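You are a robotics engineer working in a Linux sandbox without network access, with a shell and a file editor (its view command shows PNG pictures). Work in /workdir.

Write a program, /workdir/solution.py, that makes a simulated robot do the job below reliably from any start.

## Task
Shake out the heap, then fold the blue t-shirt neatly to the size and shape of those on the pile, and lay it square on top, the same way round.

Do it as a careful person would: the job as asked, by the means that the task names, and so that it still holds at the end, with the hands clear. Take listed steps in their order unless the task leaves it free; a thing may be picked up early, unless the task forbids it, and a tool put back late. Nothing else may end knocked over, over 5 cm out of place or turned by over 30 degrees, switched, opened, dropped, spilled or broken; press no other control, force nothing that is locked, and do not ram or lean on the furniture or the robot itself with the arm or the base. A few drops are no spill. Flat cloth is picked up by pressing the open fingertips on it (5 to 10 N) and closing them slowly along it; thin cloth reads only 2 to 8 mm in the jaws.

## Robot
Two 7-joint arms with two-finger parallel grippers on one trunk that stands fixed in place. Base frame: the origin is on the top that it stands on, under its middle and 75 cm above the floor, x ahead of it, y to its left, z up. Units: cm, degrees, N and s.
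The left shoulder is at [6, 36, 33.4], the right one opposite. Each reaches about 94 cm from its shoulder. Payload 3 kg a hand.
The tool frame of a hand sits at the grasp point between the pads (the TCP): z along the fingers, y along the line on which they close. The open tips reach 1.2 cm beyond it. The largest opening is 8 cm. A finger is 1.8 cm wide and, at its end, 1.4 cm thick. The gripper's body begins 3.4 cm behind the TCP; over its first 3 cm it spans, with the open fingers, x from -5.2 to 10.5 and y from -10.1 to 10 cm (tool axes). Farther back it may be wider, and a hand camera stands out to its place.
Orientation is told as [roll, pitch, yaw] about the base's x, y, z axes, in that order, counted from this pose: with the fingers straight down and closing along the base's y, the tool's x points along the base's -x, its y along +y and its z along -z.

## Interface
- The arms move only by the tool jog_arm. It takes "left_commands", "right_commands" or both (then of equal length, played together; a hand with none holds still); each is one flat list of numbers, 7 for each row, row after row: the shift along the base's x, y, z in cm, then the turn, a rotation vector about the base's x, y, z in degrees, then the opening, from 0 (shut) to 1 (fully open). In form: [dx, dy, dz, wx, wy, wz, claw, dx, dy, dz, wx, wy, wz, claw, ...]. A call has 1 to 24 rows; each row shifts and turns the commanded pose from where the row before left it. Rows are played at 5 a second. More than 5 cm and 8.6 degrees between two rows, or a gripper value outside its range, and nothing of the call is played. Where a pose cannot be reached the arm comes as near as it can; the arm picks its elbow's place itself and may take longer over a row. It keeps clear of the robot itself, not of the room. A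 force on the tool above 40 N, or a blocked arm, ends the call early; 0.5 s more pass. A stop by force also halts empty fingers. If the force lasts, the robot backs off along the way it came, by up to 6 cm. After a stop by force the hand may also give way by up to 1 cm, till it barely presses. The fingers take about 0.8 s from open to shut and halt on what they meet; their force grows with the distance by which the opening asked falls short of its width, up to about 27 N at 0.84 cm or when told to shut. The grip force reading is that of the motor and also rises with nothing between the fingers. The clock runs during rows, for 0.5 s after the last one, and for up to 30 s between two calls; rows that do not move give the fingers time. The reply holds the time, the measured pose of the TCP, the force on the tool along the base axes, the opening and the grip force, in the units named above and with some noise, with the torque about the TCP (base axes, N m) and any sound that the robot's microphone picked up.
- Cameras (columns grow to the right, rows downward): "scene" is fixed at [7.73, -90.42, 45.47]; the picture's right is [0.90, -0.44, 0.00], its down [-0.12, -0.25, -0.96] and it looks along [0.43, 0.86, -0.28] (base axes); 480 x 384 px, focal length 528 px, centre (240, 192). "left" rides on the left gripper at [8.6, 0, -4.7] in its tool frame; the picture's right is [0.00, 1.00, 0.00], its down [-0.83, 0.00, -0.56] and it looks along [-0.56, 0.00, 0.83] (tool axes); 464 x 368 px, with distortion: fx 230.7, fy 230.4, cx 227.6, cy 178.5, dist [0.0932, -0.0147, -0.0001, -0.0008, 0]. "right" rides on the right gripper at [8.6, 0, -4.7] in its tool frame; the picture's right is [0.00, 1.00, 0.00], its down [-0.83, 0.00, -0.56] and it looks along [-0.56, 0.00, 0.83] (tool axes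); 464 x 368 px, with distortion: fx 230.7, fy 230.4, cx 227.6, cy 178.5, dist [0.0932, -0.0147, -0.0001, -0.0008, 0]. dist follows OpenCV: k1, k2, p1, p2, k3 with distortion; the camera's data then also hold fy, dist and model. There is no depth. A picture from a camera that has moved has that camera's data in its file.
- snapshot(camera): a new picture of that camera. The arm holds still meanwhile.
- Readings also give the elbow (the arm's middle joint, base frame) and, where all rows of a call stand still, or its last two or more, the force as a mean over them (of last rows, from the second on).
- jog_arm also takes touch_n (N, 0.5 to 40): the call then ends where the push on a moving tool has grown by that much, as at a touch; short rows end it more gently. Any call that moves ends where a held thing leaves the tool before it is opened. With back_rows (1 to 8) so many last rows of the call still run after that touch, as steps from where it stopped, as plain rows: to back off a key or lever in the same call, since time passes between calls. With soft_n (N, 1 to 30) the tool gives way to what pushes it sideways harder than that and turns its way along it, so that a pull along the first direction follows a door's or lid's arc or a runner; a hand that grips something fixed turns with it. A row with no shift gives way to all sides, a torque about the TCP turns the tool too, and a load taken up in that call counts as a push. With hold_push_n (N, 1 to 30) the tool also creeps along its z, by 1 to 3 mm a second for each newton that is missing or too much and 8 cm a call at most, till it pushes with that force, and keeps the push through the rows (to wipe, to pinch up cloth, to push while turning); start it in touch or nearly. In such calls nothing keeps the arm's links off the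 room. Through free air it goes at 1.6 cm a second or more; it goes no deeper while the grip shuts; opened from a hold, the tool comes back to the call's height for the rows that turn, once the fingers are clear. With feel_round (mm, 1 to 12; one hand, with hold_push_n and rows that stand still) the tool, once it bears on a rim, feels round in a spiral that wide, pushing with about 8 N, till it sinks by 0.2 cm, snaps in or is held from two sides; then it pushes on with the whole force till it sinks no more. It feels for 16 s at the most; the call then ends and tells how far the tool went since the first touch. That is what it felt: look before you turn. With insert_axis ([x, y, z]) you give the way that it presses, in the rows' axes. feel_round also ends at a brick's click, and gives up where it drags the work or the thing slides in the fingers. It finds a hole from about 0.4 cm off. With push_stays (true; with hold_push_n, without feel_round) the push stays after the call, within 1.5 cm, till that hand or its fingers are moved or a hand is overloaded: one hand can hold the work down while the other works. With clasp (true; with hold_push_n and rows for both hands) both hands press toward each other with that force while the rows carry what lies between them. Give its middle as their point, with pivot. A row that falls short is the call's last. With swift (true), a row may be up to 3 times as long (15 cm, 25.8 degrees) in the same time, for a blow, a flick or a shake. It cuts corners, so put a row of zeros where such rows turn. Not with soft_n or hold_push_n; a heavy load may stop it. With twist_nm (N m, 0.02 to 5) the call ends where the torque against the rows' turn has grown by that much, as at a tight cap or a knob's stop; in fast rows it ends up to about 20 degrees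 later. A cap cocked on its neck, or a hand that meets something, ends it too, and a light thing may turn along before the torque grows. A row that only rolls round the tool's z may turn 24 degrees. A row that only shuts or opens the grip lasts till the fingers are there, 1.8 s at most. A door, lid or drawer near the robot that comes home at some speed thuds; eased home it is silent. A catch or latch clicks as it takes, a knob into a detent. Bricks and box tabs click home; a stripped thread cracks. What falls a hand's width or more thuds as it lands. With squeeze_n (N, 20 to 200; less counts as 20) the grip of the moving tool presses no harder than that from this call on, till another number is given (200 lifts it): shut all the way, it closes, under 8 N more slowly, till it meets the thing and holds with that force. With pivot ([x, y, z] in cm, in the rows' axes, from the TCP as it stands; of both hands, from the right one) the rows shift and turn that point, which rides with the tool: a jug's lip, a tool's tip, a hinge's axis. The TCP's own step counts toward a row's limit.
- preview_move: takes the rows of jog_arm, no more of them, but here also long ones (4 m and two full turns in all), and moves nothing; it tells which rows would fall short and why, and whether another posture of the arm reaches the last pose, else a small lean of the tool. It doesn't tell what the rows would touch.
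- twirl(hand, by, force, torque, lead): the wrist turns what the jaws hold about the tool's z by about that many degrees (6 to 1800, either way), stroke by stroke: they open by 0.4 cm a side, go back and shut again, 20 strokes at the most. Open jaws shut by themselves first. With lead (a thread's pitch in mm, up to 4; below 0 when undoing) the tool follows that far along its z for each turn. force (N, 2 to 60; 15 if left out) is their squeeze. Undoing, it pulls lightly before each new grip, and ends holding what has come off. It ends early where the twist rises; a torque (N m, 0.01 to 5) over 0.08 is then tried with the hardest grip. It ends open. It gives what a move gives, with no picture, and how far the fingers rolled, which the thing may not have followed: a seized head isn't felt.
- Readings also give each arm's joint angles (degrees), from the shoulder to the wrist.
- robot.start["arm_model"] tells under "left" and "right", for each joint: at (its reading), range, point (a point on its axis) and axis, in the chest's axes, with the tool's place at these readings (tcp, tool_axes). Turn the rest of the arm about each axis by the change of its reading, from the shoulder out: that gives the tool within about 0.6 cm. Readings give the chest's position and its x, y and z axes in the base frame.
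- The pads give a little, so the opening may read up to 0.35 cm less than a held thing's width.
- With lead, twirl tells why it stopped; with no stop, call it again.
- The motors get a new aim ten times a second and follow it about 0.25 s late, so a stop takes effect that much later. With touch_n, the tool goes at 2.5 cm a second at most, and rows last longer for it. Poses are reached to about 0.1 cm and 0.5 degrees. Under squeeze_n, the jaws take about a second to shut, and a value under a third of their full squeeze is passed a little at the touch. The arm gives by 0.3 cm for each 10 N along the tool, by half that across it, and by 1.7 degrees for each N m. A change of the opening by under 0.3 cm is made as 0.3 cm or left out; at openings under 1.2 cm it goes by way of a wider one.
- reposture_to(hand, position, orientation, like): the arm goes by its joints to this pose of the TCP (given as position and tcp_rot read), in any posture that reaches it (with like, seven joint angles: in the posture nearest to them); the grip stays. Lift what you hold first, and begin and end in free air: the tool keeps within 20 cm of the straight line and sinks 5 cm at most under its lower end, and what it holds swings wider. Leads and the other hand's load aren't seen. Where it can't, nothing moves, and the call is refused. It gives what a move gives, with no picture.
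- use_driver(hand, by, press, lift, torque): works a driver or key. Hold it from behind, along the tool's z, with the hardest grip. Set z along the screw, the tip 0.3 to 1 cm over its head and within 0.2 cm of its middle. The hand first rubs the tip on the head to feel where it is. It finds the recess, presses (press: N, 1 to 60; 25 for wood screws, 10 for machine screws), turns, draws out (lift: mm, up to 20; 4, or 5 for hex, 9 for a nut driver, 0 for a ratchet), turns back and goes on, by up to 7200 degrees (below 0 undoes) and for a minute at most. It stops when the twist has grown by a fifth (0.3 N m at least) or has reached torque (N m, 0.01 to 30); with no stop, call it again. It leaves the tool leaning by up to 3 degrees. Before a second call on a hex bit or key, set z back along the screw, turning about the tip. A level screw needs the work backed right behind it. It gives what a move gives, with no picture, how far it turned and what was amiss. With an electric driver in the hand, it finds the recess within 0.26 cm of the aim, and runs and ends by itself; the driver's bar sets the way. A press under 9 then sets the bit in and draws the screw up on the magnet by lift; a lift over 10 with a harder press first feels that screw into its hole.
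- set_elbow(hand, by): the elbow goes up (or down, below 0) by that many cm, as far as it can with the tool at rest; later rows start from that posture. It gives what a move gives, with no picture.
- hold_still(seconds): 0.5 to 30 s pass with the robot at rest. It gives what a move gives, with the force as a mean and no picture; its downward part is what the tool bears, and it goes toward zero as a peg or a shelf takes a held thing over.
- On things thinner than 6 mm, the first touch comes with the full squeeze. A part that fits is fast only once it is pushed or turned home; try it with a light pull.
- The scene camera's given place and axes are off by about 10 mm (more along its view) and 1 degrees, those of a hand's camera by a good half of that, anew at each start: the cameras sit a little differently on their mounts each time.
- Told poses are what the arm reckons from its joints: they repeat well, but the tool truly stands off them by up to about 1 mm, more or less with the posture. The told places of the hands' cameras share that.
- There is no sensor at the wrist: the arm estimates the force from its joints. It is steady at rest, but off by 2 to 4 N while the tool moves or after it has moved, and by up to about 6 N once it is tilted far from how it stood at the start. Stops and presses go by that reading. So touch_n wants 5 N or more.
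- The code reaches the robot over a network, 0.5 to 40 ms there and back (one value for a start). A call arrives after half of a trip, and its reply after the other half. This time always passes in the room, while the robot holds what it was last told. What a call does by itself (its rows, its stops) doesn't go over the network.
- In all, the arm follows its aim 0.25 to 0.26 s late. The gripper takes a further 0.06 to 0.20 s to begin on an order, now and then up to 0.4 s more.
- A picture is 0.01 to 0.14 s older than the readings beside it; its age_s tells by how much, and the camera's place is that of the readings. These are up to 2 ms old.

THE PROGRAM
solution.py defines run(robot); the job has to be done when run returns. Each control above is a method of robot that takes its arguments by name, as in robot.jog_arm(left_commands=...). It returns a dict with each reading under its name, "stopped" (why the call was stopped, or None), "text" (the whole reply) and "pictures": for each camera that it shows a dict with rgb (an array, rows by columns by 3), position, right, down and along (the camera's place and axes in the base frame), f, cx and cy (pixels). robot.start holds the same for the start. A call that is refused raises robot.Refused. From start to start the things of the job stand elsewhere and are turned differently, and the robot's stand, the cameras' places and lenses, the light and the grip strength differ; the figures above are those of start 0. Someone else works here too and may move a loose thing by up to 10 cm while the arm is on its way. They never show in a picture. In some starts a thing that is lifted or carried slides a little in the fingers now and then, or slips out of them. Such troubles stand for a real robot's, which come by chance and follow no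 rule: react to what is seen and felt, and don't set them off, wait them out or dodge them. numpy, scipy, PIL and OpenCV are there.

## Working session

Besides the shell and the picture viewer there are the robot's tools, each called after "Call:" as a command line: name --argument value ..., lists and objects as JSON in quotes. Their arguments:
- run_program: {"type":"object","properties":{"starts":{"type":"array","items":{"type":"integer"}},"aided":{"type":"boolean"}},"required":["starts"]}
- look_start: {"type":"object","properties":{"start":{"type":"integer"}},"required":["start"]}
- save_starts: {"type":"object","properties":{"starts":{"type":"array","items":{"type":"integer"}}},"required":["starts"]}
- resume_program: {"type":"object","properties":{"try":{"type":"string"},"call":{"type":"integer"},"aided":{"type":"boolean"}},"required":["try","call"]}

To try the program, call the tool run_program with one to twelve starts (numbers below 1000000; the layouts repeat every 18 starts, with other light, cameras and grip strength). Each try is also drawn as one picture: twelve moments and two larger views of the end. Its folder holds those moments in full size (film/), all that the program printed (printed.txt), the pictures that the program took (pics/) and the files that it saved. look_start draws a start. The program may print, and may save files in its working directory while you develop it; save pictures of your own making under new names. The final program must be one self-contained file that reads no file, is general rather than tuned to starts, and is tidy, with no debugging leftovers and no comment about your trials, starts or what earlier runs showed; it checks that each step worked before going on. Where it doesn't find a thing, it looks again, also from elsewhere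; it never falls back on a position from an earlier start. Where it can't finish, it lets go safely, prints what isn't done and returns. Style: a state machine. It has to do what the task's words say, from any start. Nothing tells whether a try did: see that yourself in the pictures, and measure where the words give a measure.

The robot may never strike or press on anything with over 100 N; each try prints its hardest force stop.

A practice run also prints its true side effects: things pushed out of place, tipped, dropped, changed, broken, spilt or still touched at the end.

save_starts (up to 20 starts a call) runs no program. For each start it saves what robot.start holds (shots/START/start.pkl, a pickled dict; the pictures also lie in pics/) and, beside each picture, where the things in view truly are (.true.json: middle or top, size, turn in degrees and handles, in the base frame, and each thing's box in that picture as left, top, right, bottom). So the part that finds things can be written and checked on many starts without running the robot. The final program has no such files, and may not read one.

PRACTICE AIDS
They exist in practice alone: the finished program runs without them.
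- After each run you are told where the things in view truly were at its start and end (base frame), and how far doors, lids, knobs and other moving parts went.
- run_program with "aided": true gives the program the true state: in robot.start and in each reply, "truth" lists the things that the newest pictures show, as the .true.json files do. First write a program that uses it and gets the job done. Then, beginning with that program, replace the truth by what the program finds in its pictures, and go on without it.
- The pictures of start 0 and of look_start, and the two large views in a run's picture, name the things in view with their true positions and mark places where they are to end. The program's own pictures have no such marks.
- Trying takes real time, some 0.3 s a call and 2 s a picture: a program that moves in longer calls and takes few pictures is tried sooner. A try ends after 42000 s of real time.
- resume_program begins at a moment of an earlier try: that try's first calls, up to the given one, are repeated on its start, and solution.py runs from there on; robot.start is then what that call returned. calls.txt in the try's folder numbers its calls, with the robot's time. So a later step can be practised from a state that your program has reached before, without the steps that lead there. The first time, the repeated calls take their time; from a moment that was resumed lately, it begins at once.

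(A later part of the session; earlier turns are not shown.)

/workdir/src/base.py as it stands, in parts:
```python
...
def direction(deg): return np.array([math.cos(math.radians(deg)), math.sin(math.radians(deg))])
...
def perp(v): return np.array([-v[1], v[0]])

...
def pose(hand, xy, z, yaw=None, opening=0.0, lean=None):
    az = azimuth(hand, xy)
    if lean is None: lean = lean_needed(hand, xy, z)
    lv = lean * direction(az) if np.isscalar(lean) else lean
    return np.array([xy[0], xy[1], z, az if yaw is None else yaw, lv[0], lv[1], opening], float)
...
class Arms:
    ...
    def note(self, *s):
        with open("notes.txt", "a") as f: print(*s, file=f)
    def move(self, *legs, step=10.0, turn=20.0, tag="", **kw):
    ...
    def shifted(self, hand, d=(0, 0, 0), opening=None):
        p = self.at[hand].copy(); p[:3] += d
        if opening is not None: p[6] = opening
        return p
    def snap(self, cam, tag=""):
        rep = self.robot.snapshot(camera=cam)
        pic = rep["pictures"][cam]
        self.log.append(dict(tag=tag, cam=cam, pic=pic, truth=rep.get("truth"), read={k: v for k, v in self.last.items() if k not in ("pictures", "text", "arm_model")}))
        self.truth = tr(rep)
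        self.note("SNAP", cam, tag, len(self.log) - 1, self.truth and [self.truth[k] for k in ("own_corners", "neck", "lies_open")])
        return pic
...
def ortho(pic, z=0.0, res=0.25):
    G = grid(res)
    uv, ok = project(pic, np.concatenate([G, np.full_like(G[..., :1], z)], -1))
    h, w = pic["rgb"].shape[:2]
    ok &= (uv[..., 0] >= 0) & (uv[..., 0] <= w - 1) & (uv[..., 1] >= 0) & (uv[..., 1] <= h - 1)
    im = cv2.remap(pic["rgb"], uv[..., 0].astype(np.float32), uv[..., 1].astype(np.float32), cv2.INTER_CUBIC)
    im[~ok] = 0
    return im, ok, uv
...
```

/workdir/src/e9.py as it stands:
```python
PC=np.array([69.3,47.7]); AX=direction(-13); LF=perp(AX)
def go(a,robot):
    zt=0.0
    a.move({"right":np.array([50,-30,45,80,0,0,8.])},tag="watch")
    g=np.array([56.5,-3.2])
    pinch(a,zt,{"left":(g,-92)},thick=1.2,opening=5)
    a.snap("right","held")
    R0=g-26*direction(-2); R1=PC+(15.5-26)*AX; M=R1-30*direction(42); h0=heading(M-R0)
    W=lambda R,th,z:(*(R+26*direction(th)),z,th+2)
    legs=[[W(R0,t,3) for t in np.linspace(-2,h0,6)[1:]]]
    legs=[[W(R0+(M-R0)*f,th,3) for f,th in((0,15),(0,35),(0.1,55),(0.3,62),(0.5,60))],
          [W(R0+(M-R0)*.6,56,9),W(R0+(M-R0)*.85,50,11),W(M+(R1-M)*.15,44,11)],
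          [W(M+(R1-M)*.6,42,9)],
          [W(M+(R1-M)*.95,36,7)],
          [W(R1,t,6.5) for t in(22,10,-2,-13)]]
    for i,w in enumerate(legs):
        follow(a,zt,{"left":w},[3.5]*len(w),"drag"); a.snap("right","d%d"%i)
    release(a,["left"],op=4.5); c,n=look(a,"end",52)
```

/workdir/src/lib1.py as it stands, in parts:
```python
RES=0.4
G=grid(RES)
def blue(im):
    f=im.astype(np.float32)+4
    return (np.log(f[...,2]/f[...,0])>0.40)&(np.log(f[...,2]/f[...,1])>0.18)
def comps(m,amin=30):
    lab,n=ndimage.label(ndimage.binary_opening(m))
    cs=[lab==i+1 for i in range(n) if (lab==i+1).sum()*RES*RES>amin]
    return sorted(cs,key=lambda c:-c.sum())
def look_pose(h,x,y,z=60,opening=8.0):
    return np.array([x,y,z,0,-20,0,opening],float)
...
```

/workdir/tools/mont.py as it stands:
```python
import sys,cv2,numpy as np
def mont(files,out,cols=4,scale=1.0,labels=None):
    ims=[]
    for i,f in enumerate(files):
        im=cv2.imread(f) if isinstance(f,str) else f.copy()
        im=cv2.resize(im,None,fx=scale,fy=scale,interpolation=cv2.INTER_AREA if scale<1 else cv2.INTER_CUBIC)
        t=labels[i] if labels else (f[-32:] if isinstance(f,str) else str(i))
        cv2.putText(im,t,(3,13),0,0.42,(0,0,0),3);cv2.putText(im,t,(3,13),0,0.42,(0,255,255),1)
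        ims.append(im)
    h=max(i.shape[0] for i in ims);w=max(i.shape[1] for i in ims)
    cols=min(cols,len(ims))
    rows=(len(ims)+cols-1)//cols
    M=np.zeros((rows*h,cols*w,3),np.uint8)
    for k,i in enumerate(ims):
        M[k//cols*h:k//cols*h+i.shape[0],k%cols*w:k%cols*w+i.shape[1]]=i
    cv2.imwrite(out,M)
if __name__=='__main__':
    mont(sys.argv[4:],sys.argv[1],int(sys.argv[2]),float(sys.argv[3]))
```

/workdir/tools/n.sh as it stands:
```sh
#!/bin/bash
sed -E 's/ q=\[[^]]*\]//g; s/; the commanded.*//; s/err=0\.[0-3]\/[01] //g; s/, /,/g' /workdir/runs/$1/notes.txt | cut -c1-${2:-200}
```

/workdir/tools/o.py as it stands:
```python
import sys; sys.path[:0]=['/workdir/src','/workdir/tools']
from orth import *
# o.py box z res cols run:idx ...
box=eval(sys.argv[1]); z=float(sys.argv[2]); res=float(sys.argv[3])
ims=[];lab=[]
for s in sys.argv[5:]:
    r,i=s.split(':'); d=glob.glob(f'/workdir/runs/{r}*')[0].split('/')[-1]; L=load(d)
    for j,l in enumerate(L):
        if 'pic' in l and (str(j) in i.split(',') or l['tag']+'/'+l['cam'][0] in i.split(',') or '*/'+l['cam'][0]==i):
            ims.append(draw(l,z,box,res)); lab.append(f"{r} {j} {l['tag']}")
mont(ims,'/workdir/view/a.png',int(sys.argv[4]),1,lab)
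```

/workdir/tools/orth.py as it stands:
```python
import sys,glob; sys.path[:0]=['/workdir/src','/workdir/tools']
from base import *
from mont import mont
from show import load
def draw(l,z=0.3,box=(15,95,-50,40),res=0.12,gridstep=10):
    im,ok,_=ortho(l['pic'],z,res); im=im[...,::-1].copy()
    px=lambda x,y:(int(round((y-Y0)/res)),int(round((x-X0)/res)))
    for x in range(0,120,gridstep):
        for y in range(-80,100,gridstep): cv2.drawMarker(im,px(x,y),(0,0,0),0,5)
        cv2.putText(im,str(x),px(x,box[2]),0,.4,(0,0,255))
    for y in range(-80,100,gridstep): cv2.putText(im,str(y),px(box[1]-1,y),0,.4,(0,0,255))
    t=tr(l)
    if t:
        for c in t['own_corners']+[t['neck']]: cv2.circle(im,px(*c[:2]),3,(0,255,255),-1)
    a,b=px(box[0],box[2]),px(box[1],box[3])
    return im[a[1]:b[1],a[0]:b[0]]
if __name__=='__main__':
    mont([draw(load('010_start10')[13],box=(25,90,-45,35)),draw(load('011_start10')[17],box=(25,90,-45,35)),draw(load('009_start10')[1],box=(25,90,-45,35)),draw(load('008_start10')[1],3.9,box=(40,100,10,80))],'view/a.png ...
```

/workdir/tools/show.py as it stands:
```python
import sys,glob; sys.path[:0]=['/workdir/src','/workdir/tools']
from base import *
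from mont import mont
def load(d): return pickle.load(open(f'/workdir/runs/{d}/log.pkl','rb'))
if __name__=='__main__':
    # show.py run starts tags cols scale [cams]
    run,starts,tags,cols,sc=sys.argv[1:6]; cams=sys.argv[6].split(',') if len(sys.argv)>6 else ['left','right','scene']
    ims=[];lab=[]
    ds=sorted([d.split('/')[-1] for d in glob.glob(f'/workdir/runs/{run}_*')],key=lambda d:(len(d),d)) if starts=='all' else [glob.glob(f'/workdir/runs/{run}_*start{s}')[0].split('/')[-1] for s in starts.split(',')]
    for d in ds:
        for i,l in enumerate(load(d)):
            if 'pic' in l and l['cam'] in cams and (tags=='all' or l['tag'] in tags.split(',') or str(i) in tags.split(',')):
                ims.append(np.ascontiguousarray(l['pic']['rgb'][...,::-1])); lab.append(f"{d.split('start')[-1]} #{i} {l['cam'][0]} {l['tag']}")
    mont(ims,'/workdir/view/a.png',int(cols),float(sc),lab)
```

```bash
cd /workdir; ls runs | tail -3; for r in 018 019; do tools/n.sh ${r}_start10 220 | grep -v "SNAP left"; done; python3 tools/show.py "01[89]" all all 4 1.0
```

```text
017_start10
018_start10
019_start10
watch n=5S dt=1.5 t=151.3 real=1 r[50,-30,45,80,0,0] F=[0,0,-2] o=8.00/0
pinch down n=8S dt=2.2 t=153.5 real=7 l[56,-3,2,-92,0,0] F=[0,1,2] o=5.02/0
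pinch shut n=4 dt=3.1 t=156.6 real=46 l[56,-3,2,-92,0,0] err=0.9/0 F=[-1,1,7] o=0.38/37
height [1.62]
SNAP right held 3 [[[40.4,-12.1,0.1],[43.3,2.9,0.3],[37.0,-5.5,1.9],[34.6,0.6,1.6]],[24.7,-1.9,0.1],0.3]
drag n=15 dt=3.6 t=160.2 real=51 l[47,36,3,-30,0,0] F=[-1,0,1] o=0.36/37
SNAP right d0 5 [[[49.4,17.9,0.1],[36.6,26.0,0.3],[42.0,17.2,1.9],[35.5,17.2,1.5]],[34.2,7.1,0.1],0.3]
drag n=15 dt=3.6 t=163.8 real=53 l[59,51,11,16,0,0] F=[0,-2,1] o=0.34/37
SNAP right d1 7 [[[56.0,33.3,0.1],[46.8,43.3,0.3],[49.2,33.6,2.0],[42.9,35.3,1.5]],[39.0,26.2,0.1],0.25]
drag n=7 dt=1.9 t=165.7 real=32 l[70,59,9,60,0,0] F=[-2,-1,1] o=0.34/38
SNAP right d2 9 [[[58.5,34.1,0.6],[49.0,45.7,1.1],[56.7,42.6,6.0],[50.8,45.1,6.1]],[47.6,37.4,0.1],0.23]
drag n=6 dt=1.8 t=167.5 real=34 l[79,64,7,98,0,0] F=[-2,0,1] o=0.34/37
SNAP right d3 11 [[[66.1,38.5,4.8],[56.2,51.7,4.4],[66.5,48.7,6.4],[60.9,51.5,6.0]],[55.5,43.4,4.0],0.23]
drag n=10 dt=2.6 t=170.1 real=54 l[84,44,7,87,2,0] F=[0,1,2] o=0.34/37
SNAP right d4 13 [[[59.3,33.7,4.7],[60.9,50.3,4.5],[66.3,41.2,6.4],[64.2,47.0,6.0]],[54.9,44.5,4.0],0.22]
release n=3 dt=1.6 t=171.7 real=29 l[84,44,11,87,1,0] F=[0,1,-1] o=4.51/0
look n=5S dt=2.1 t=173.8 real=20 l[52,18,58,0,-20,0] F=[0,2,0] o=7.96/0 r[52,-18,58,0,-20,0] F=[-1,-1,0] o=8.00/0
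SNAP right end 17 [[[59.1,33.7,4.6],[60.9,50.3,4.4],[66.1,41.1,6.2],[64.1,47.0,6.0]],[54.9,44.5,4.0],0.23]
watch n=5S dt=1.5 t=151.3 real=1 r[50,-22,45,80,-1,0] F=[0,0,-2] o=8.00/0
down n=7S dt=2.0 t=153.3 real=8 l[44,10,2,-2,0,-7] F=[-1,1,2] o=8.00/0
shut n=4 dt=3.1 t=156.4 real=56 l[44,9,2,-2,0,-7] err=0.4/0 F=[-1,-2,12] o=0.84/27
SNAP right held 3 [[[39.4,-9.4,0.1],[42.3,6.1,0.1],[36.2,-2.3,2.0],[33.9,3.9,1.5]],[24.3,2.2,0.1],0.29]
drag n=9 dt=2.5 t=158.9 real=45 l[65,20,2,-13,0,0] F=[-2,0,8] o=0.84/26
SNAP right d0 6 [[[54.9,3.9,0.1],[62.3,17.6,0.1],[54.0,11.5,2.0],[53.7,18.0,1.6]],[43.9,19.6,0.1],0.29]
drag n=7 dt=1.9 t=160.8 real=36 l[69,32,11,-13,0,0] err=0.4/0 F=[0,-1,0] o=0.82/26
SNAP right d1 8 [[[61.9,16.2,0.1],[66.0,31.9,2.9],[59.5,23.5,2.2],[57.7,29.2,4.5]],[48.9,29.5,0.3],0.23]
drag n=5 dt=1.6 t=162.4 real=28 l[72,44,10,-13,0,0] F=[-2,-2,1] o=0.82/27
SNAP right d2 10 [[[64.0,26.4,0.1],[67.8,39.6,4.5],[62.0,33.1,5.7],[60.5,38.9,7.9]],[54.6,35.7,2.5],0.21]
drag n=6 dt=1.8 t=164.2 real=34 l[75,58,7,-13,0,0] F=[-1,-3,3] o=0.84/26
SNAP right d3 12 [[[65.9,36.3,0.1],[70.9,52.0,4.0],[66.0,45.9,7.4],[63.9,51.7,8.0]],[58.2,45.5,4.0],0.22]
release n=3 dt=1.7 t=165.9 real=28 l[75,58,11,-13,0,0] F=[-1,1,0] o=7.01/0
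look n=6S dt=2.0 t=167.9 real=2 l[52,18,58,0,-20,0] F=[0,1,1] o=8.00/0 r[52,-18,58,0,-20,0] F=[0,0,-1] o=8.00/0
SNAP right end 16 [[[65.9,36.3,0.1],[70.8,51.8,4.1],[65.5,45.5,7.1],[63.6,51.3,7.7]],[58.2,45.5,4.0],0.23]
```

View /workdir/view/a.png

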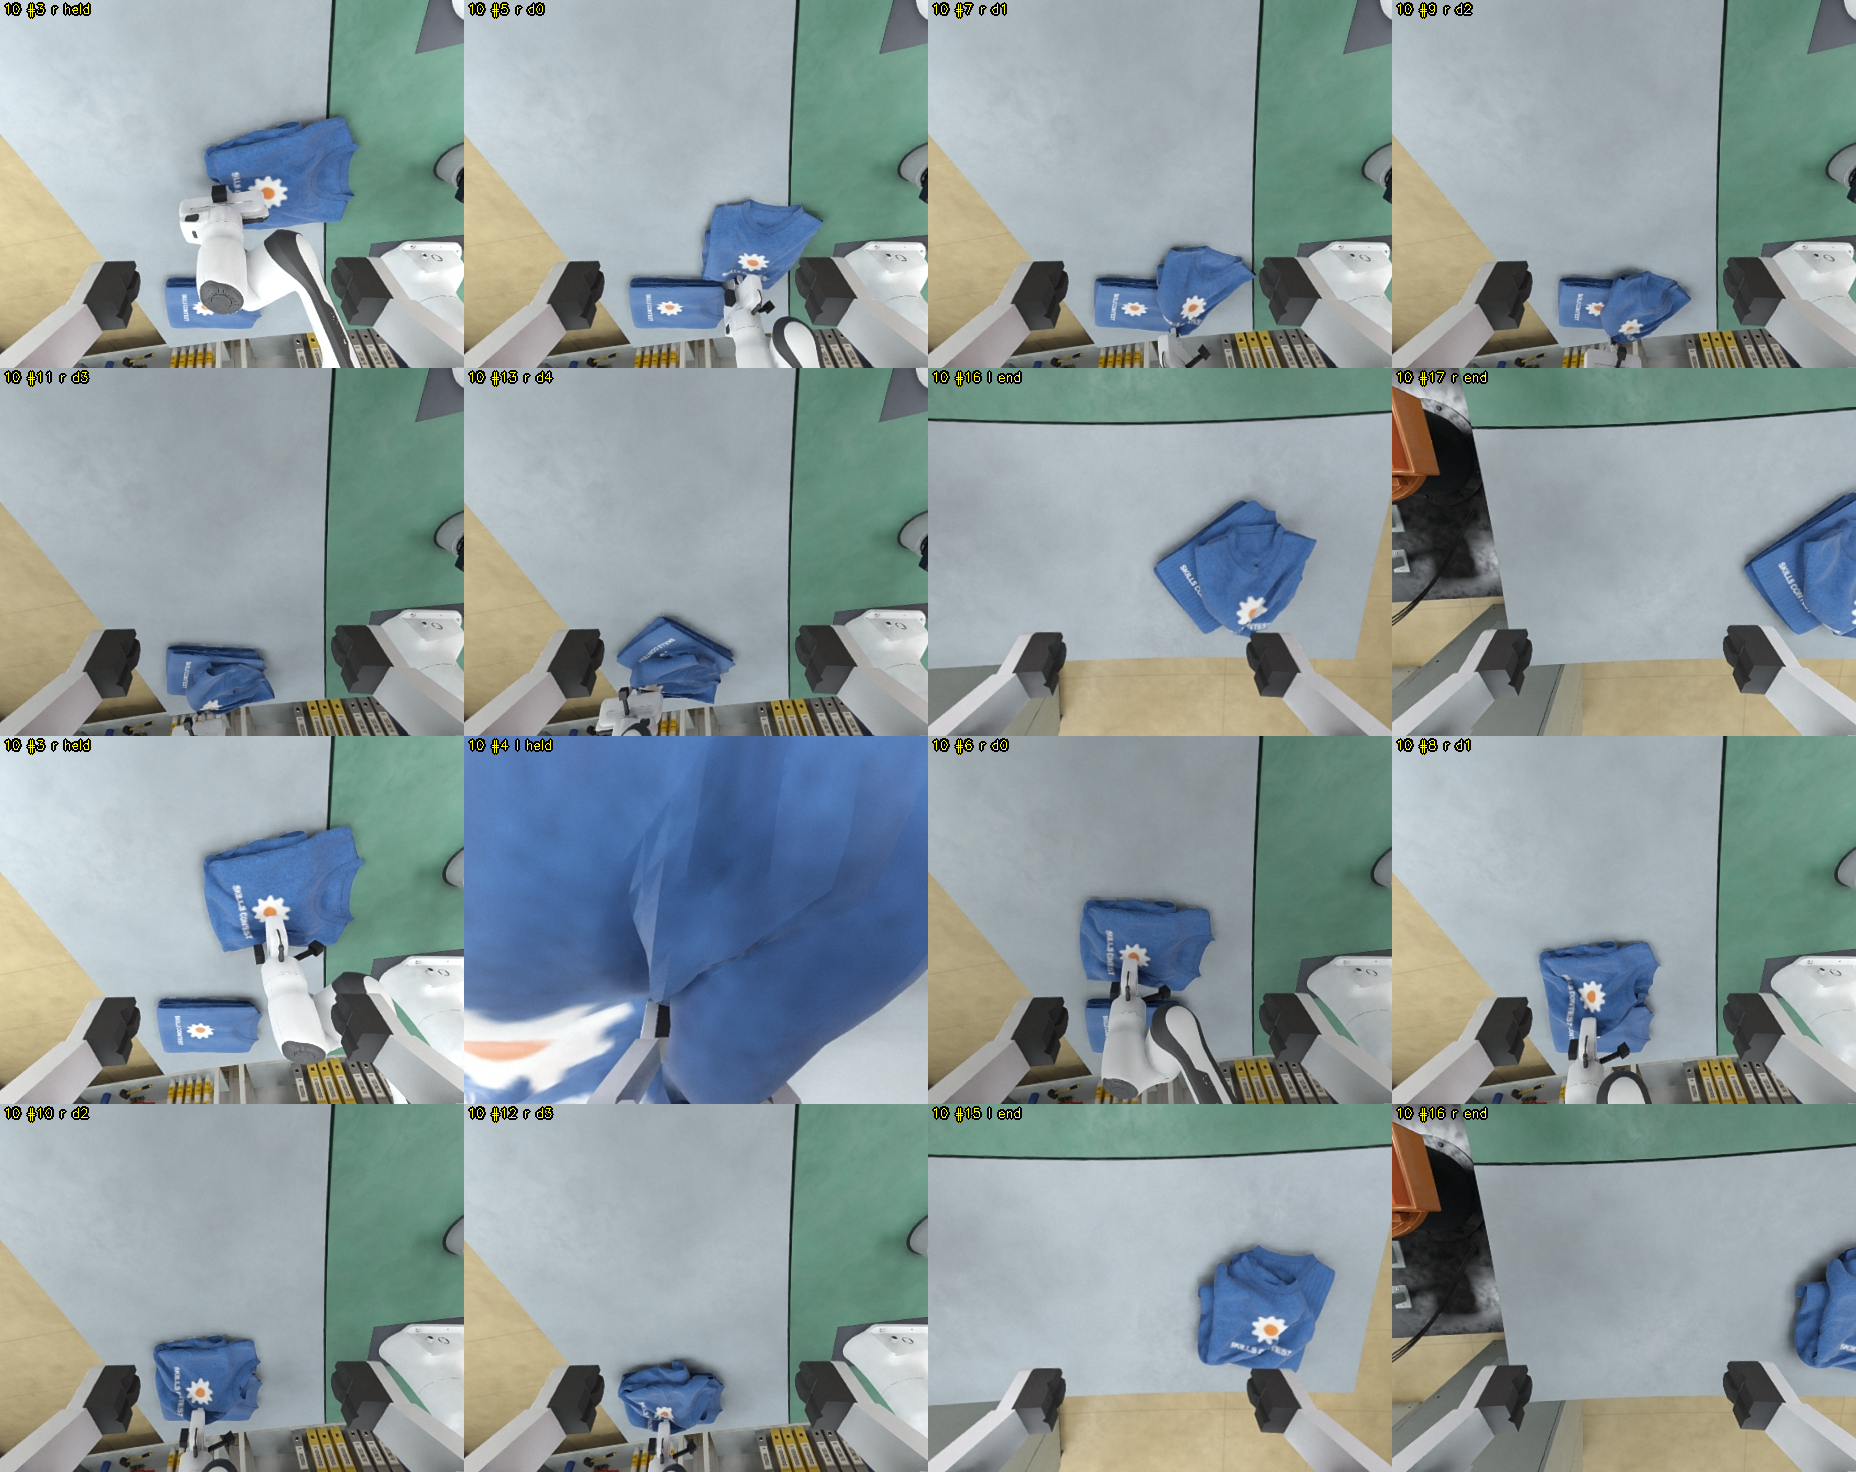

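```bash
cd /workdir && python3 - <<'EOF'
import sys; sys.path[:0]=['src','tools']
from show import *
for r in ('018','019'):
    L=load(r+'_start10')
    print([ {k:v for k,v in t.items() if k!='box'} for t in L[-2]['truth'] if t['name']!='blue t-shirt'])
EOF
sed -i 's/follow(a,zt,{"left":w},\[3.5\]/follow(a,zt,{"left":[(*p[:3],p[3]-92-a.at["left"][3]) for p in w]},[3.5]/; s/,6.5) for t/,7.5) for t/; s/36,7)/36,8)/' src/e9.py
cat src/base.py src/lib1.py src/lib2.py src/e9.py > solution.py && python3 tools/mock.py 10 && grep drag /tmp/mock/notes.txt | cut -c1-70
```

```text
[]
[]
drag n=15 dt=3.5 t=8.2 real=0 l[47,36,3,-30,0,0] err=0.0/0 F=[0,0,0] o
drag n=8 dt=2.1 t=10.3 real=0 l[59,51,11,-46,0,0] err=0.0/0 F=[0,0,0] 
drag n=4 dt=1.3 t=11.6 real=0 l[69,59,9,-48,0,0] err=0.0/0 F=[0,0,0] o
drag n=4 dt=1.3 t=12.9 real=0 l[79,64,8,-54,0,0] err=0.0/0 F=[0,0,0] o
drag n=8 dt=2.1 t=15.0 real=0 l[84,44,8,-103,2,0] err=0.0/0 F=[0,0,0] 
```

Call:
resume_program --try "015_start10" --call 78 --aided true

```text
start 10: the program ran to its end; ended at 171 s after 18 calls; force stops 0; side effects: none; picture: runs/020_start10/film.png
truly, at the start (base frame, cm): blue t-shirt middle [46.4, -23.6, 5.3], its own corners (two of the hem, then the upper outer ends) [[54.8, -27.4, 0.1], [52.2, -25.6, 0.1], [55.1, -18.6, 2.5], [54.0, -19.3, 0.0]], the middle of its top edge [43.4, -22.7, 8.7], 10% lying open
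truly, at the end (base frame, cm): blue t-shirt middle [72.3, 52.3, 5.4], its own corners (two of the hem, then the upper outer ends) [[57.1, 42.8, 4.2], [64.6, 61.0, 4.5], [65.3, 52.3, 6.0], [65.4, 58.8, 6.5]], the middle of its top edge [55.4, 59.5, 4.0], 26% lying open
```

```bash
cd /workdir; python3 tools/show.py "020" all all 4 1.0
```

```text
(no output)
```

View /workdir/view/a.png

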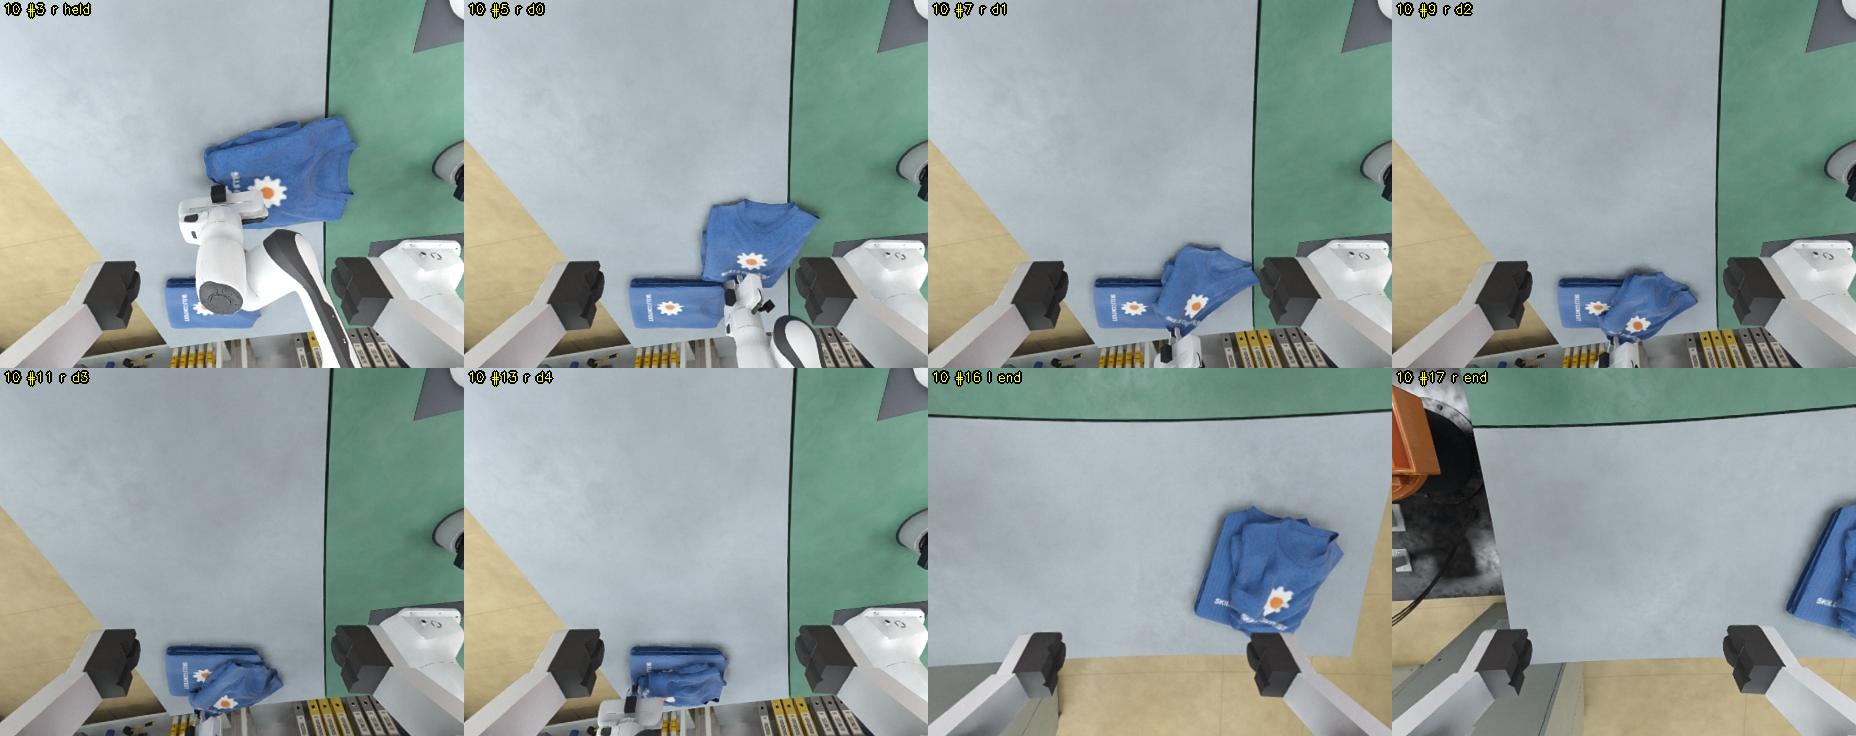

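```bash
cd /workdir && python3 - <<'EOF'
import sys,glob; sys.path[:0]=['src','tools']
from show import *
seen=set()
for d in sorted(glob.glob('runs/*')):
    try: L=load(d[5:])
    except Exception: continue
    for i,l in enumerate(L):
        o=[t for t in (l['truth'] or []) if t['name']!='blue t-shirt']
        if o and d not in seen:
            seen.add(d); print(d,i,l.get('cam'),[t['name'] for t in o] if len(seen)>1 else o)
L=load('020_start10'); print(L[5]['read'].keys()); print(L[4]['read']['text'])
EOF
cat shots/0/pics/*scene.true.json | cut -c1-1200
```

```text
runs/006_start0 3 left [{'name': 'folded blue t-shirt', 'centre': [56.5, 55.8, 2.0], 'size': [28.6, 37.2, 2.0], 'yaw': 84.0, 'tilt': 0, 'foot_top_z': [1.0, 3.0]}, {'name': 'folded blue t-shirt', 'centre': [56.3, 56.4, -0.1], 'size': [28.6, 37.2, 2.0], 'yaw': 82.0, 'tilt': 0, 'foot_top_z': [-1.3, 1.2]}]
runs/008_start0 34 None ['folded blue t-shirt', 'folded blue t-shirt']
runs/008_start1 34 None ['folded blue t-shirt', 'folded blue t-shirt']
runs/008_start10 29 left ['folded blue t-shirt', 'folded blue t-shirt']
runs/008_start13 3 None ['chassis plug board']
runs/008_start14 27 None ['folded blue t-shirt', 'folded blue t-shirt']
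runs/008_start16 29 left ['folded blue t-shirt', 'folded blue t-shirt']
runs/008_start3 34 None ['folded blue t-shirt', 'folded blue t-shirt']
runs/008_start5 3 None ['chassis plug board']
runs/008_start7 27 None ['folded blue t-shirt', 'folded blue t-shirt']
runs/008_start8 3 None ['folded blue t-shirt']
runs/009_start10 0 None ['folded blue t-shirt', 'folded blue t-shirt']
runs/010_start10 0 None ['folded blue t-shirt', 'folded blue t-shirt']
runs/011_start10 0 None ['folded blue t-shirt', 'folded blue t-shirt']
runs/012_start10 0 None ['folded blue t-shirt', 'folded blue t-shirt']
runs/013_start10 1 None ['folded blue t-shirt', 'folded blue t-shirt']
runs/014_start10 1 None ['folded blue t-shirt', 'folded blue t-shirt']
runs/015_start10 9 None ['folded blue t-shirt', 'folded blue t-shirt']
runs/016_start10 0 None ['folded blue t-shirt', 'folded blue t-shirt']
runs/017_start10 4 None ['folded blue t-shirt', 'folded blue t-shirt']
runs/018_start10 4 None ['folded blue t-shirt', 'folded blue t-shirt']
runs/019_start10 5 None ['folded blue t-shirt', 'folded blue t-shirt']
runs/020_start10 4 None ['folded blue t-shirt', 'folded blue t-shirt']
dict_keys(['stopped', 'time_s', 'left_position', 'left_tcp_rot', 'left_force', 'left_torque', 'left_opening', 'left_gripper_force', 'left_joint angles', 'left_elbow', 'right_position', 'right_tcp_rot', 'right_force', 'right_torque', 'right_opening', 'right_gripper_force', 'right_joint angles', 'right_elbow', "left joints allow a turn about the tool's z of", 'chest position', 'chest axes', 'truth'])
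time_s: 160.2
left_position: [46.59, 36.52, 2.68]
left_tcp_rot: [-0.1, -0.1, -29.7]
left_force: [-0.9, 0.2, 1.2]
left_torque: [-0.05, -0.18, -0.13]
left_opening: 0.34
left_gripper_force: 36.6
left_joint angles: [-10.8, 20.1, 6.6, 152.1, -15.2, 8.1, -19.2]
left_elbow: [24.41, 38.51, 60.32]
right_position: [49.96, -30.08, 45.03]
right_tcp_rot: [0.3, 0.3, 79.8]
right_force: [0.5, 0.2, -2.2]
right_torque: [-0.12, 0.16, -0.03]
right_opening: 8.0
right_gripper_force: 0.1
right_joint angles: [-24.8, -23.9, 27.1, 122.9, 10.6, 79.2, -81.6]
right_elbow: [1.99, -29.99, 65.32]
left joints allow a turn about the tool's z of: [230.0, -200.0]
chest position: [0.0, 0.01, 33.41]
chest axes: [[1.0, 0.0001, 0.0], [-0.0001, 1.0, 0.0], [0.0, 0.0, 1.0]]
{"time_s": 0.0, "things": [{"name": "blue t-shirt", "centre": [44.9, -18.4, 3.4], "corners": [[35.0, -12.4, -0.7], [40.1, -33.6, -0.3], [56.5, -24.3, 0.0], [50.3, -10.2, 5.2]], "top_z": 13.5, "own_corners": [[35.6, -20.3, -0.5], [45.7, -16.4, -0.8], [38.4, -31.9, 0.2], [37.3, -13.3, -0.9]], "lies_open": 0.12, "neck": [56.2, -20.3, -0.5], "box": [180, 248, 323, 384]}]}
```

```bash
cd /workdir && python3 - <<'EOF'
import sys,glob; sys.path[:0]=['src','tools']
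from show import *
for d in ['018_start10','020_start10']+[d[5:] for d in sorted(glob.glob('runs/008*'))]:
    prev=None
    for i,l in enumerate(load(d)):
        o=[(t['centre'],t['yaw'],t['size'][:2] ) for t in (l['truth'] or []) if t['name'].startswith('folded')]
        if o and o!=prev: print(d,i,o); prev=o
EOF
python3 tools/o.py 40,100,22,75 3.9 0.08 2 016:6 018:16
```

```text
018_start10 4 [([69.3, 47.7, 2.9], 77.0, [28.6, 37.2]), ([69.2, 48.0, 0.8], 74.0, [28.6, 37.2])]
018_start10 6 [([69.2, 48.7, 2.9], 70.0, [28.6, 37.2]), ([69.2, 48.1, 0.8], 74.0, [28.6, 37.2])]
018_start10 12 [([67.5, 40.1, 2.9], 35.0, [28.6, 37.2]), ([68.1, 39.6, 0.8], 40.0, [28.6, 37.2])]
020_start10 4 [([69.3, 47.7, 2.9], 77.0, [28.6, 37.2]), ([69.2, 48.0, 0.8], 74.0, [28.6, 37.2])]
020_start10 6 [([69.2, 47.8, 2.9], 76.0, [28.6, 37.2]), ([69.2, 48.0, 0.8], 74.0, [28.6, 37.2])]
020_start10 8 [([69.3, 47.8, 2.9], 76.0, [28.6, 37.2]), ([69.2, 48.1, 0.8], 74.0, [28.6, 37.2])]
008_start0 34 [([56.5, 55.8, 2.0], 84.0, [28.6, 37.2]), ([56.3, 56.4, -0.1], 82.0, [28.6, 37.2])]
008_start1 34 [([53.8, 66.2, 2.7], 95.0, [28.6, 37.2]), ([53.3, 67.2, 0.6], 93.0, [28.6, 37.2])]
008_start10 29 [([69.3, 47.7, 2.9], 77.0, [28.6, 37.2]), ([69.2, 48.0, 0.8], 74.0, [28.6, 37.2])]
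008_start14 27 [([63.7, 56.4, 2.8], 102.0, [28.6, 37.2]), ([63.0, 57.0, 0.8], 99.0, [28.6, 37.2])]
008_start16 29 [([51.8, 58.1, 2.0], 86.0, [28.6, 37.2]), ([51.6, 58.3, 0.0], 83.0, [28.6, 37.2])]
008_start3 34 [([52.5, 53.3, 2.3], 102.0, [28.6, 37.2]), ([51.7, 54.3, 0.2], 100.0, [28.6, 37.2])]
008_start5 29 [([65.1, 61.0, 2.8], 87.0, [28.6, 37.2])]
008_start7 27 [([61.9, 59.1, 2.0], 86.0, [28.6, 37.2]), ([61.6, 60.0, 0.0], 83.0, [28.6, 37.2])]
008_start8 3 [([68.2, 44.7, 2.5], 88.0, [28.6, 37.2])]
008_start8 21 [([68.2, 44.7, 2.5], 88.0, [28.6, 37.2]), ([67.7, 45.8, 0.5], 86.0, [28.6, 37.2])]
```

View /workdir/view/a.png

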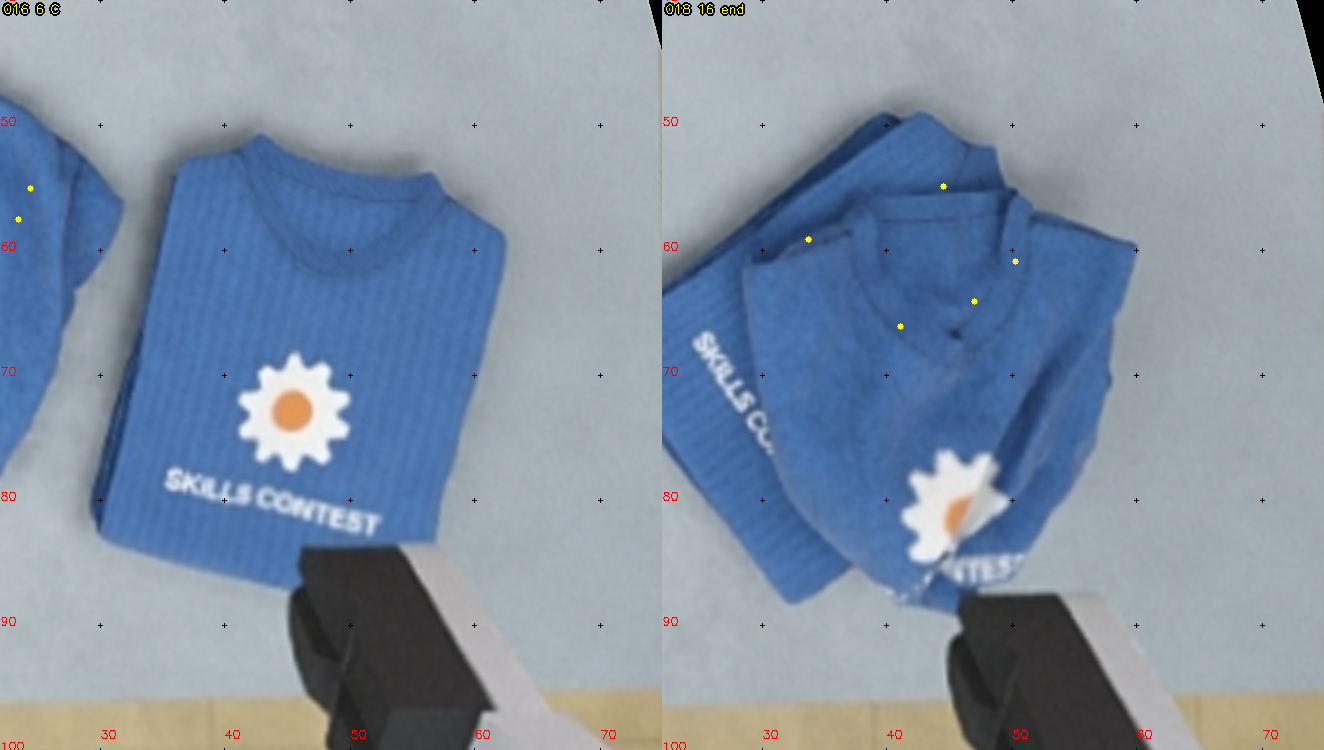

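```bash
cd /workdir && cat > src/e11.py <<'EOF'
def pile_truth(a):
    for l in a.log[::-1][:3]:
        o=[t for t in (l['truth'] or []) if t['name'].startswith('folded')]
        if o:
            o.sort(key=lambda t:-t['centre'][2]); a.note("PILE",[(t['centre'],t['yaw'],t['tilt']) for t in o])
            return np.array(o[0]['centre'][:2]),o[0]['yaw']-90,o[0]['centre'][2]+1
    a.note("no pile")
def go(a,robot):
    a.move({"left":look_pose("left",45,35)},tag="look")
    il,ok,_=ortho(a.snap("left"),3,RES)
    c=G[comps(blue(il)&(G[...,1]>0))[0]].mean(0)
    def peek(c):
        a.move({"left":a.shifted("left",(0,0,4))},{"left":pose("left",c,22,0,8,lean=0)},tag="peek"); a.snap("left","peek")
        return pile_truth(a)
    c,th,top=peek(c)
    def drag(p,d,F,op=8,step=3):
        a.move({"left":pose("left",p,top+6,0,op)},{"left":pose("left",p,top+1.6,0,op),"step":3},tag="on")
        a.move({"left":a.shifted("left"),"rows":3},{"left":a.shifted("left",(*d,0)),"step":step},hold_push_n=F,tag="drag")
        pile_truth(a)
    drag(c,(0,-15),7); c,th,_=peek(c+(0,-15))
    drag(c+(10,0),(0,-10),7); c,th,_=peek(c+(0,-7))
    drag(c+(-10,0),(0,-10),14,0); c,th,_=peek(c+(0,-7))
    def push(off,dist,z,op,ang=0):
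        lf=perp(direction(th)); p=c-18*lf+off*direction(th)
        P=lambda p,z:np.array([*p,top-4+z,th-90,*(25*lf),op])
        a.move({"left":P(p,10)},{"left":P(p,z),"step":3},{"left":P(p+3*lf,z),"step":2},{"left":P(p+3*lf+direction(th+90+ang)*dist,z),"step":2},tag="push")
        pile_truth(a); a.move({"left":a.shifted("left",(*(-2*lf),0))})
        return c+lf*dist
    c,th,_=peek(push(0,12,2.2,8))
    c,th,_=peek(push(0,12,2.9,8))
    c,th,_=peek(push(12,5,2.2,0))
EOF
cat src/base.py src/lib1.py src/lib2.py src/e11.py > solution.py
```

```text
(no output)
```

Call:
run_program --starts '[10,1]' --aided true

```text
start 10: the program ran to its end; ended at 39 s after 28 calls; force stops 2, the hardest at 72 N; side effects: shirts was pushed out of place; shirts was pushed out of place; picture: runs/021_start10/film.png
truly, at the start (base frame, cm): blue t-shirt middle [46.4, -23.6, 5.3], its own corners (two of the hem, then the upper outer ends) [[54.8, -27.4, 0.1], [52.2, -25.6, 0.1], [55.1, -18.6, 2.5], [54.0, -19.3, 0.0]], the middle of its top edge [43.4, -22.7, 8.7], 10% lying open
truly, at the end (base frame, cm): blue t-shirt middle [46.4, -23.6, 5.3], its own corners (two of the hem, then the upper outer ends) [[54.8, -27.4, 0.1], [52.2, -25.6, 0.1], [55.1, -18.6, 2.5], [54.0, -19.3, 0.0]], the middle of its top edge [43.4, -22.7, 8.7], 10% lying open; folded blue t-shirt middle [78.9, 54.9, 2.9], turned 68.0 degrees; folded blue t-shirt middle [76.2, 48.1, 0.8], turned 68.0 degrees

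start 1: the program ran to its end; ended at 35 s after 28 calls; force stops 2, the hardest at 40 N; side effects: none; picture: runs/021_start1/film.png
truly, at the start (base frame, cm): blue t-shirt middle [49.2, -16.3, 4.1], its own corners (two of the hem, then the upper outer ends) [[58.2, -13.4, 0.2], [48.6, -18.4, -0.1], [54.1, -2.2, 0.9], [57.3, -20.6, -0.2]], the middle of its top edge [37.8, -15.7, 0.2], 12% lying open
truly, at the end (base frame, cm): blue t-shirt middle [49.2, -16.3, 4.1], its own corners (two of the hem, then the upper outer ends) [[58.2, -13.4, 0.2], [48.6, -18.4, -0.1], [54.1, -2.2, 0.9], [57.3, -20.6, -0.2]], the middle of its top edge [37.8, -15.7, 0.2], 12% lying open; folded blue t-shirt middle [52.7, 72.7, 2.7], turned 101.0 degrees; folded blue t-shirt middle [52.4, 70.0, 0.6], turned 100.0 degrees
```

```bash
cd /workdir; for s in 10 1; do tools/n.sh 021_start$s | grep -v "SNAP\|^peek\|^on"; done
```

```text
look n=6S dt=1.9 t=1.9 real=1 l[45,35,60,0,-20,0] F=[0,0,0] o=8.00/0
PILE [([69.3,47.7,2.9],77.0,0)]
drag n=8 dt=2.1 t=7.5 real=4 l[69,33,5,0,0,0] err=0.7/0 F=[-1,5,5] o=7.96/0
PILE [([69.4,37.9,2.7],77.0,0)]
PILE [([69.4,37.8,2.9],77.0,0)]
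drag n=7 dt=1.9 t=12.1 real=3 l[79,28,5,0,0,0] err=0.7/0 F=[-2,4,6] o=7.98/0
PILE [([70.5,33.4,2.7],70.0,0)]
PILE [([70.5,33.4,2.9],70.0,0)]
drag n=7 dt=1.1 t=17.3 real=2 l[61,33,5,0,0,0] err=10.1/0 F=[0,-1,2] o=0.00/0 STOP stopped in row 3 (left hand): the force on the tool passed its limit at 40 N (the readings are from after the stop)
PILE [([70.5,33.4,2.8],70.0,0)]
PILE [([70.5,33.4,2.9],70.0,0)]
push n=18S dt=4.2 t=23.4 real=5 l[70,30,2,-110,9,24] err=0.4/1 F=[-2,-5,8] o=8.00/0
PILE [([74.8,44.6,2.9],70.0,0)]
 n=1 dt=1.5 t=24.9 real=1 l[69,29,2,-110,8,24] F=[0,1,2] o=8.00/0
PILE [([74.8,44.6,2.9],70.0,0)]
push n=18S dt=4.2 t=31.1 real=5 l[74,42,3,-110,9,23] err=0.6/0 F=[-2,-3,16] o=7.98/0
PILE [([79.4,56.2,2.9],69.0,0)]
 n=1 dt=0.7 t=31.8 real=2 l[73,40,3,-110,9,24] err=0.5/0 F=[2,7,16] o=8.00/0
PILE [([78.9,55.1,2.9],69.0,0),([76.3,48.3,0.8],69.0,0)]
push n=14S dt=2.6 t=36.5 real=2 l[84,34,3,-111,9,23] err=8.2/0 F=[0,-1,3] o=0.02/1 STOP stopped in row 10 (left hand): the force on the tool passed its limit at 72 N (the readings are from after the s
PILE [([78.9,55.1,2.9],69.0,0),([76.2,48.3,0.8],69.0,0)]
 n=1 dt=0.7 t=37.2 real=1 l[83,32,3,-111,9,23] F=[0,1,2] o=0.00/0
PILE [([78.9,54.9,2.9],68.0,0),([76.2,48.1,0.8],68.0,0)]
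look n=5S dt=1.6 t=1.6 real=1 l[45,35,60,0,-20,0] F=[1,-2,-1] o=8.00/0
PILE [([53.8,66.2,2.7],95.0,0),([53.3,67.2,0.6],93.0,0)]
drag n=8 dt=2.1 t=7.0 real=4 l[54,51,5,0,0,0] err=0.8/0 F=[1,2,6] o=7.97/0
PILE [([54.0,54.6,2.5],95.0,0),([53.4,56.9,0.6],93.0,0)]
PILE [([54.0,54.5,2.6],95.0,0),([53.4,56.8,0.6],93.0,0)]
drag n=7 dt=1.9 t=11.3 real=3 l[64,45,5,0,0,0] err=0.8/0 F=[-1,3,6] o=7.97/0
PILE [([54.5,47.1,2.5],90.0,0),([54.4,48.9,0.6],87.0,0)]
PILE [([54.5,47.1,2.6],90.0,0),([54.4,48.9,0.6],87.0,0)]
drag n=7 dt=1.2 t=15.1 real=2 l[45,47,5,0,0,0] err=10.0/0 F=[1,-1,2] o=0.19/0 STOP stopped in row 4 (left hand): the force on the tool passed its limit at 40 N (the readings are from after the stop)
PILE [([54.5,47.1,2.6],90.0,0),([54.4,48.9,0.6],87.0,0)]
PILE [([54.5,47.1,2.7],90.0,0),([54.4,48.9,0.6],87.0,0)]
push n=16S dt=3.8 t=20.4 real=5 l[55,44,2,-90,1,25] F=[1,-6,6] o=7.97/0
PILE [([54.7,59.1,2.7],90.0,0),([54.3,58.9,0.6],88.0,0)]
 n=1 dt=0.7 t=21.1 real=1 l[54,42,2,-90,0,25] F=[2,-3,-2] o=8.00/0
PILE [([54.7,59.1,2.7],90.0,0),([54.3,58.9,0.6],88.0,0)]
push n=16S dt=3.6 t=26.6 real=4 l[55,52,3,-90,0,25] err=3.8/0 F=[2,-2,-1] o=8.00/0 STOP stopped in row 16 (left hand): the force on the tool passed its limit at 40 N (the readings are from after the s
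PILE [([55.2,67.8,2.7],89.0,0),([54.6,64.8,0.6],88.0,0)]
 n=1 dt=0.7 t=27.3 real=1 l[55,50,3,-90,0,25] F=[2,-2,0] o=8.00/0
PILE [([55.2,67.8,2.7],89.0,0),([54.6,64.8,0.6],88.0,0)]
push n=13S dt=3.1 t=32.1 real=4 l[67,57,2,-91,1,25] err=0.5/0 F=[3,-6,6] o=0.00/29
PILE [([52.7,72.7,2.7],101.0,0),([52.4,70.0,0.6],100.0,0)]
 n=1 dt=0.9 t=33.0 real=1 l[67,56,2,-91,1,25] err=0.6/0 F=[1,-2,-1] o=0.00/28
PILE [([52.7,72.7,2.7],101.0,0),([52.4,70.0,0.6],100.0,0)]
```

```bash
cd /workdir && python3 tools/o.py 12,70,-25,20 1.5 0.08 2 015:16,17
```

```text
(no output)
```

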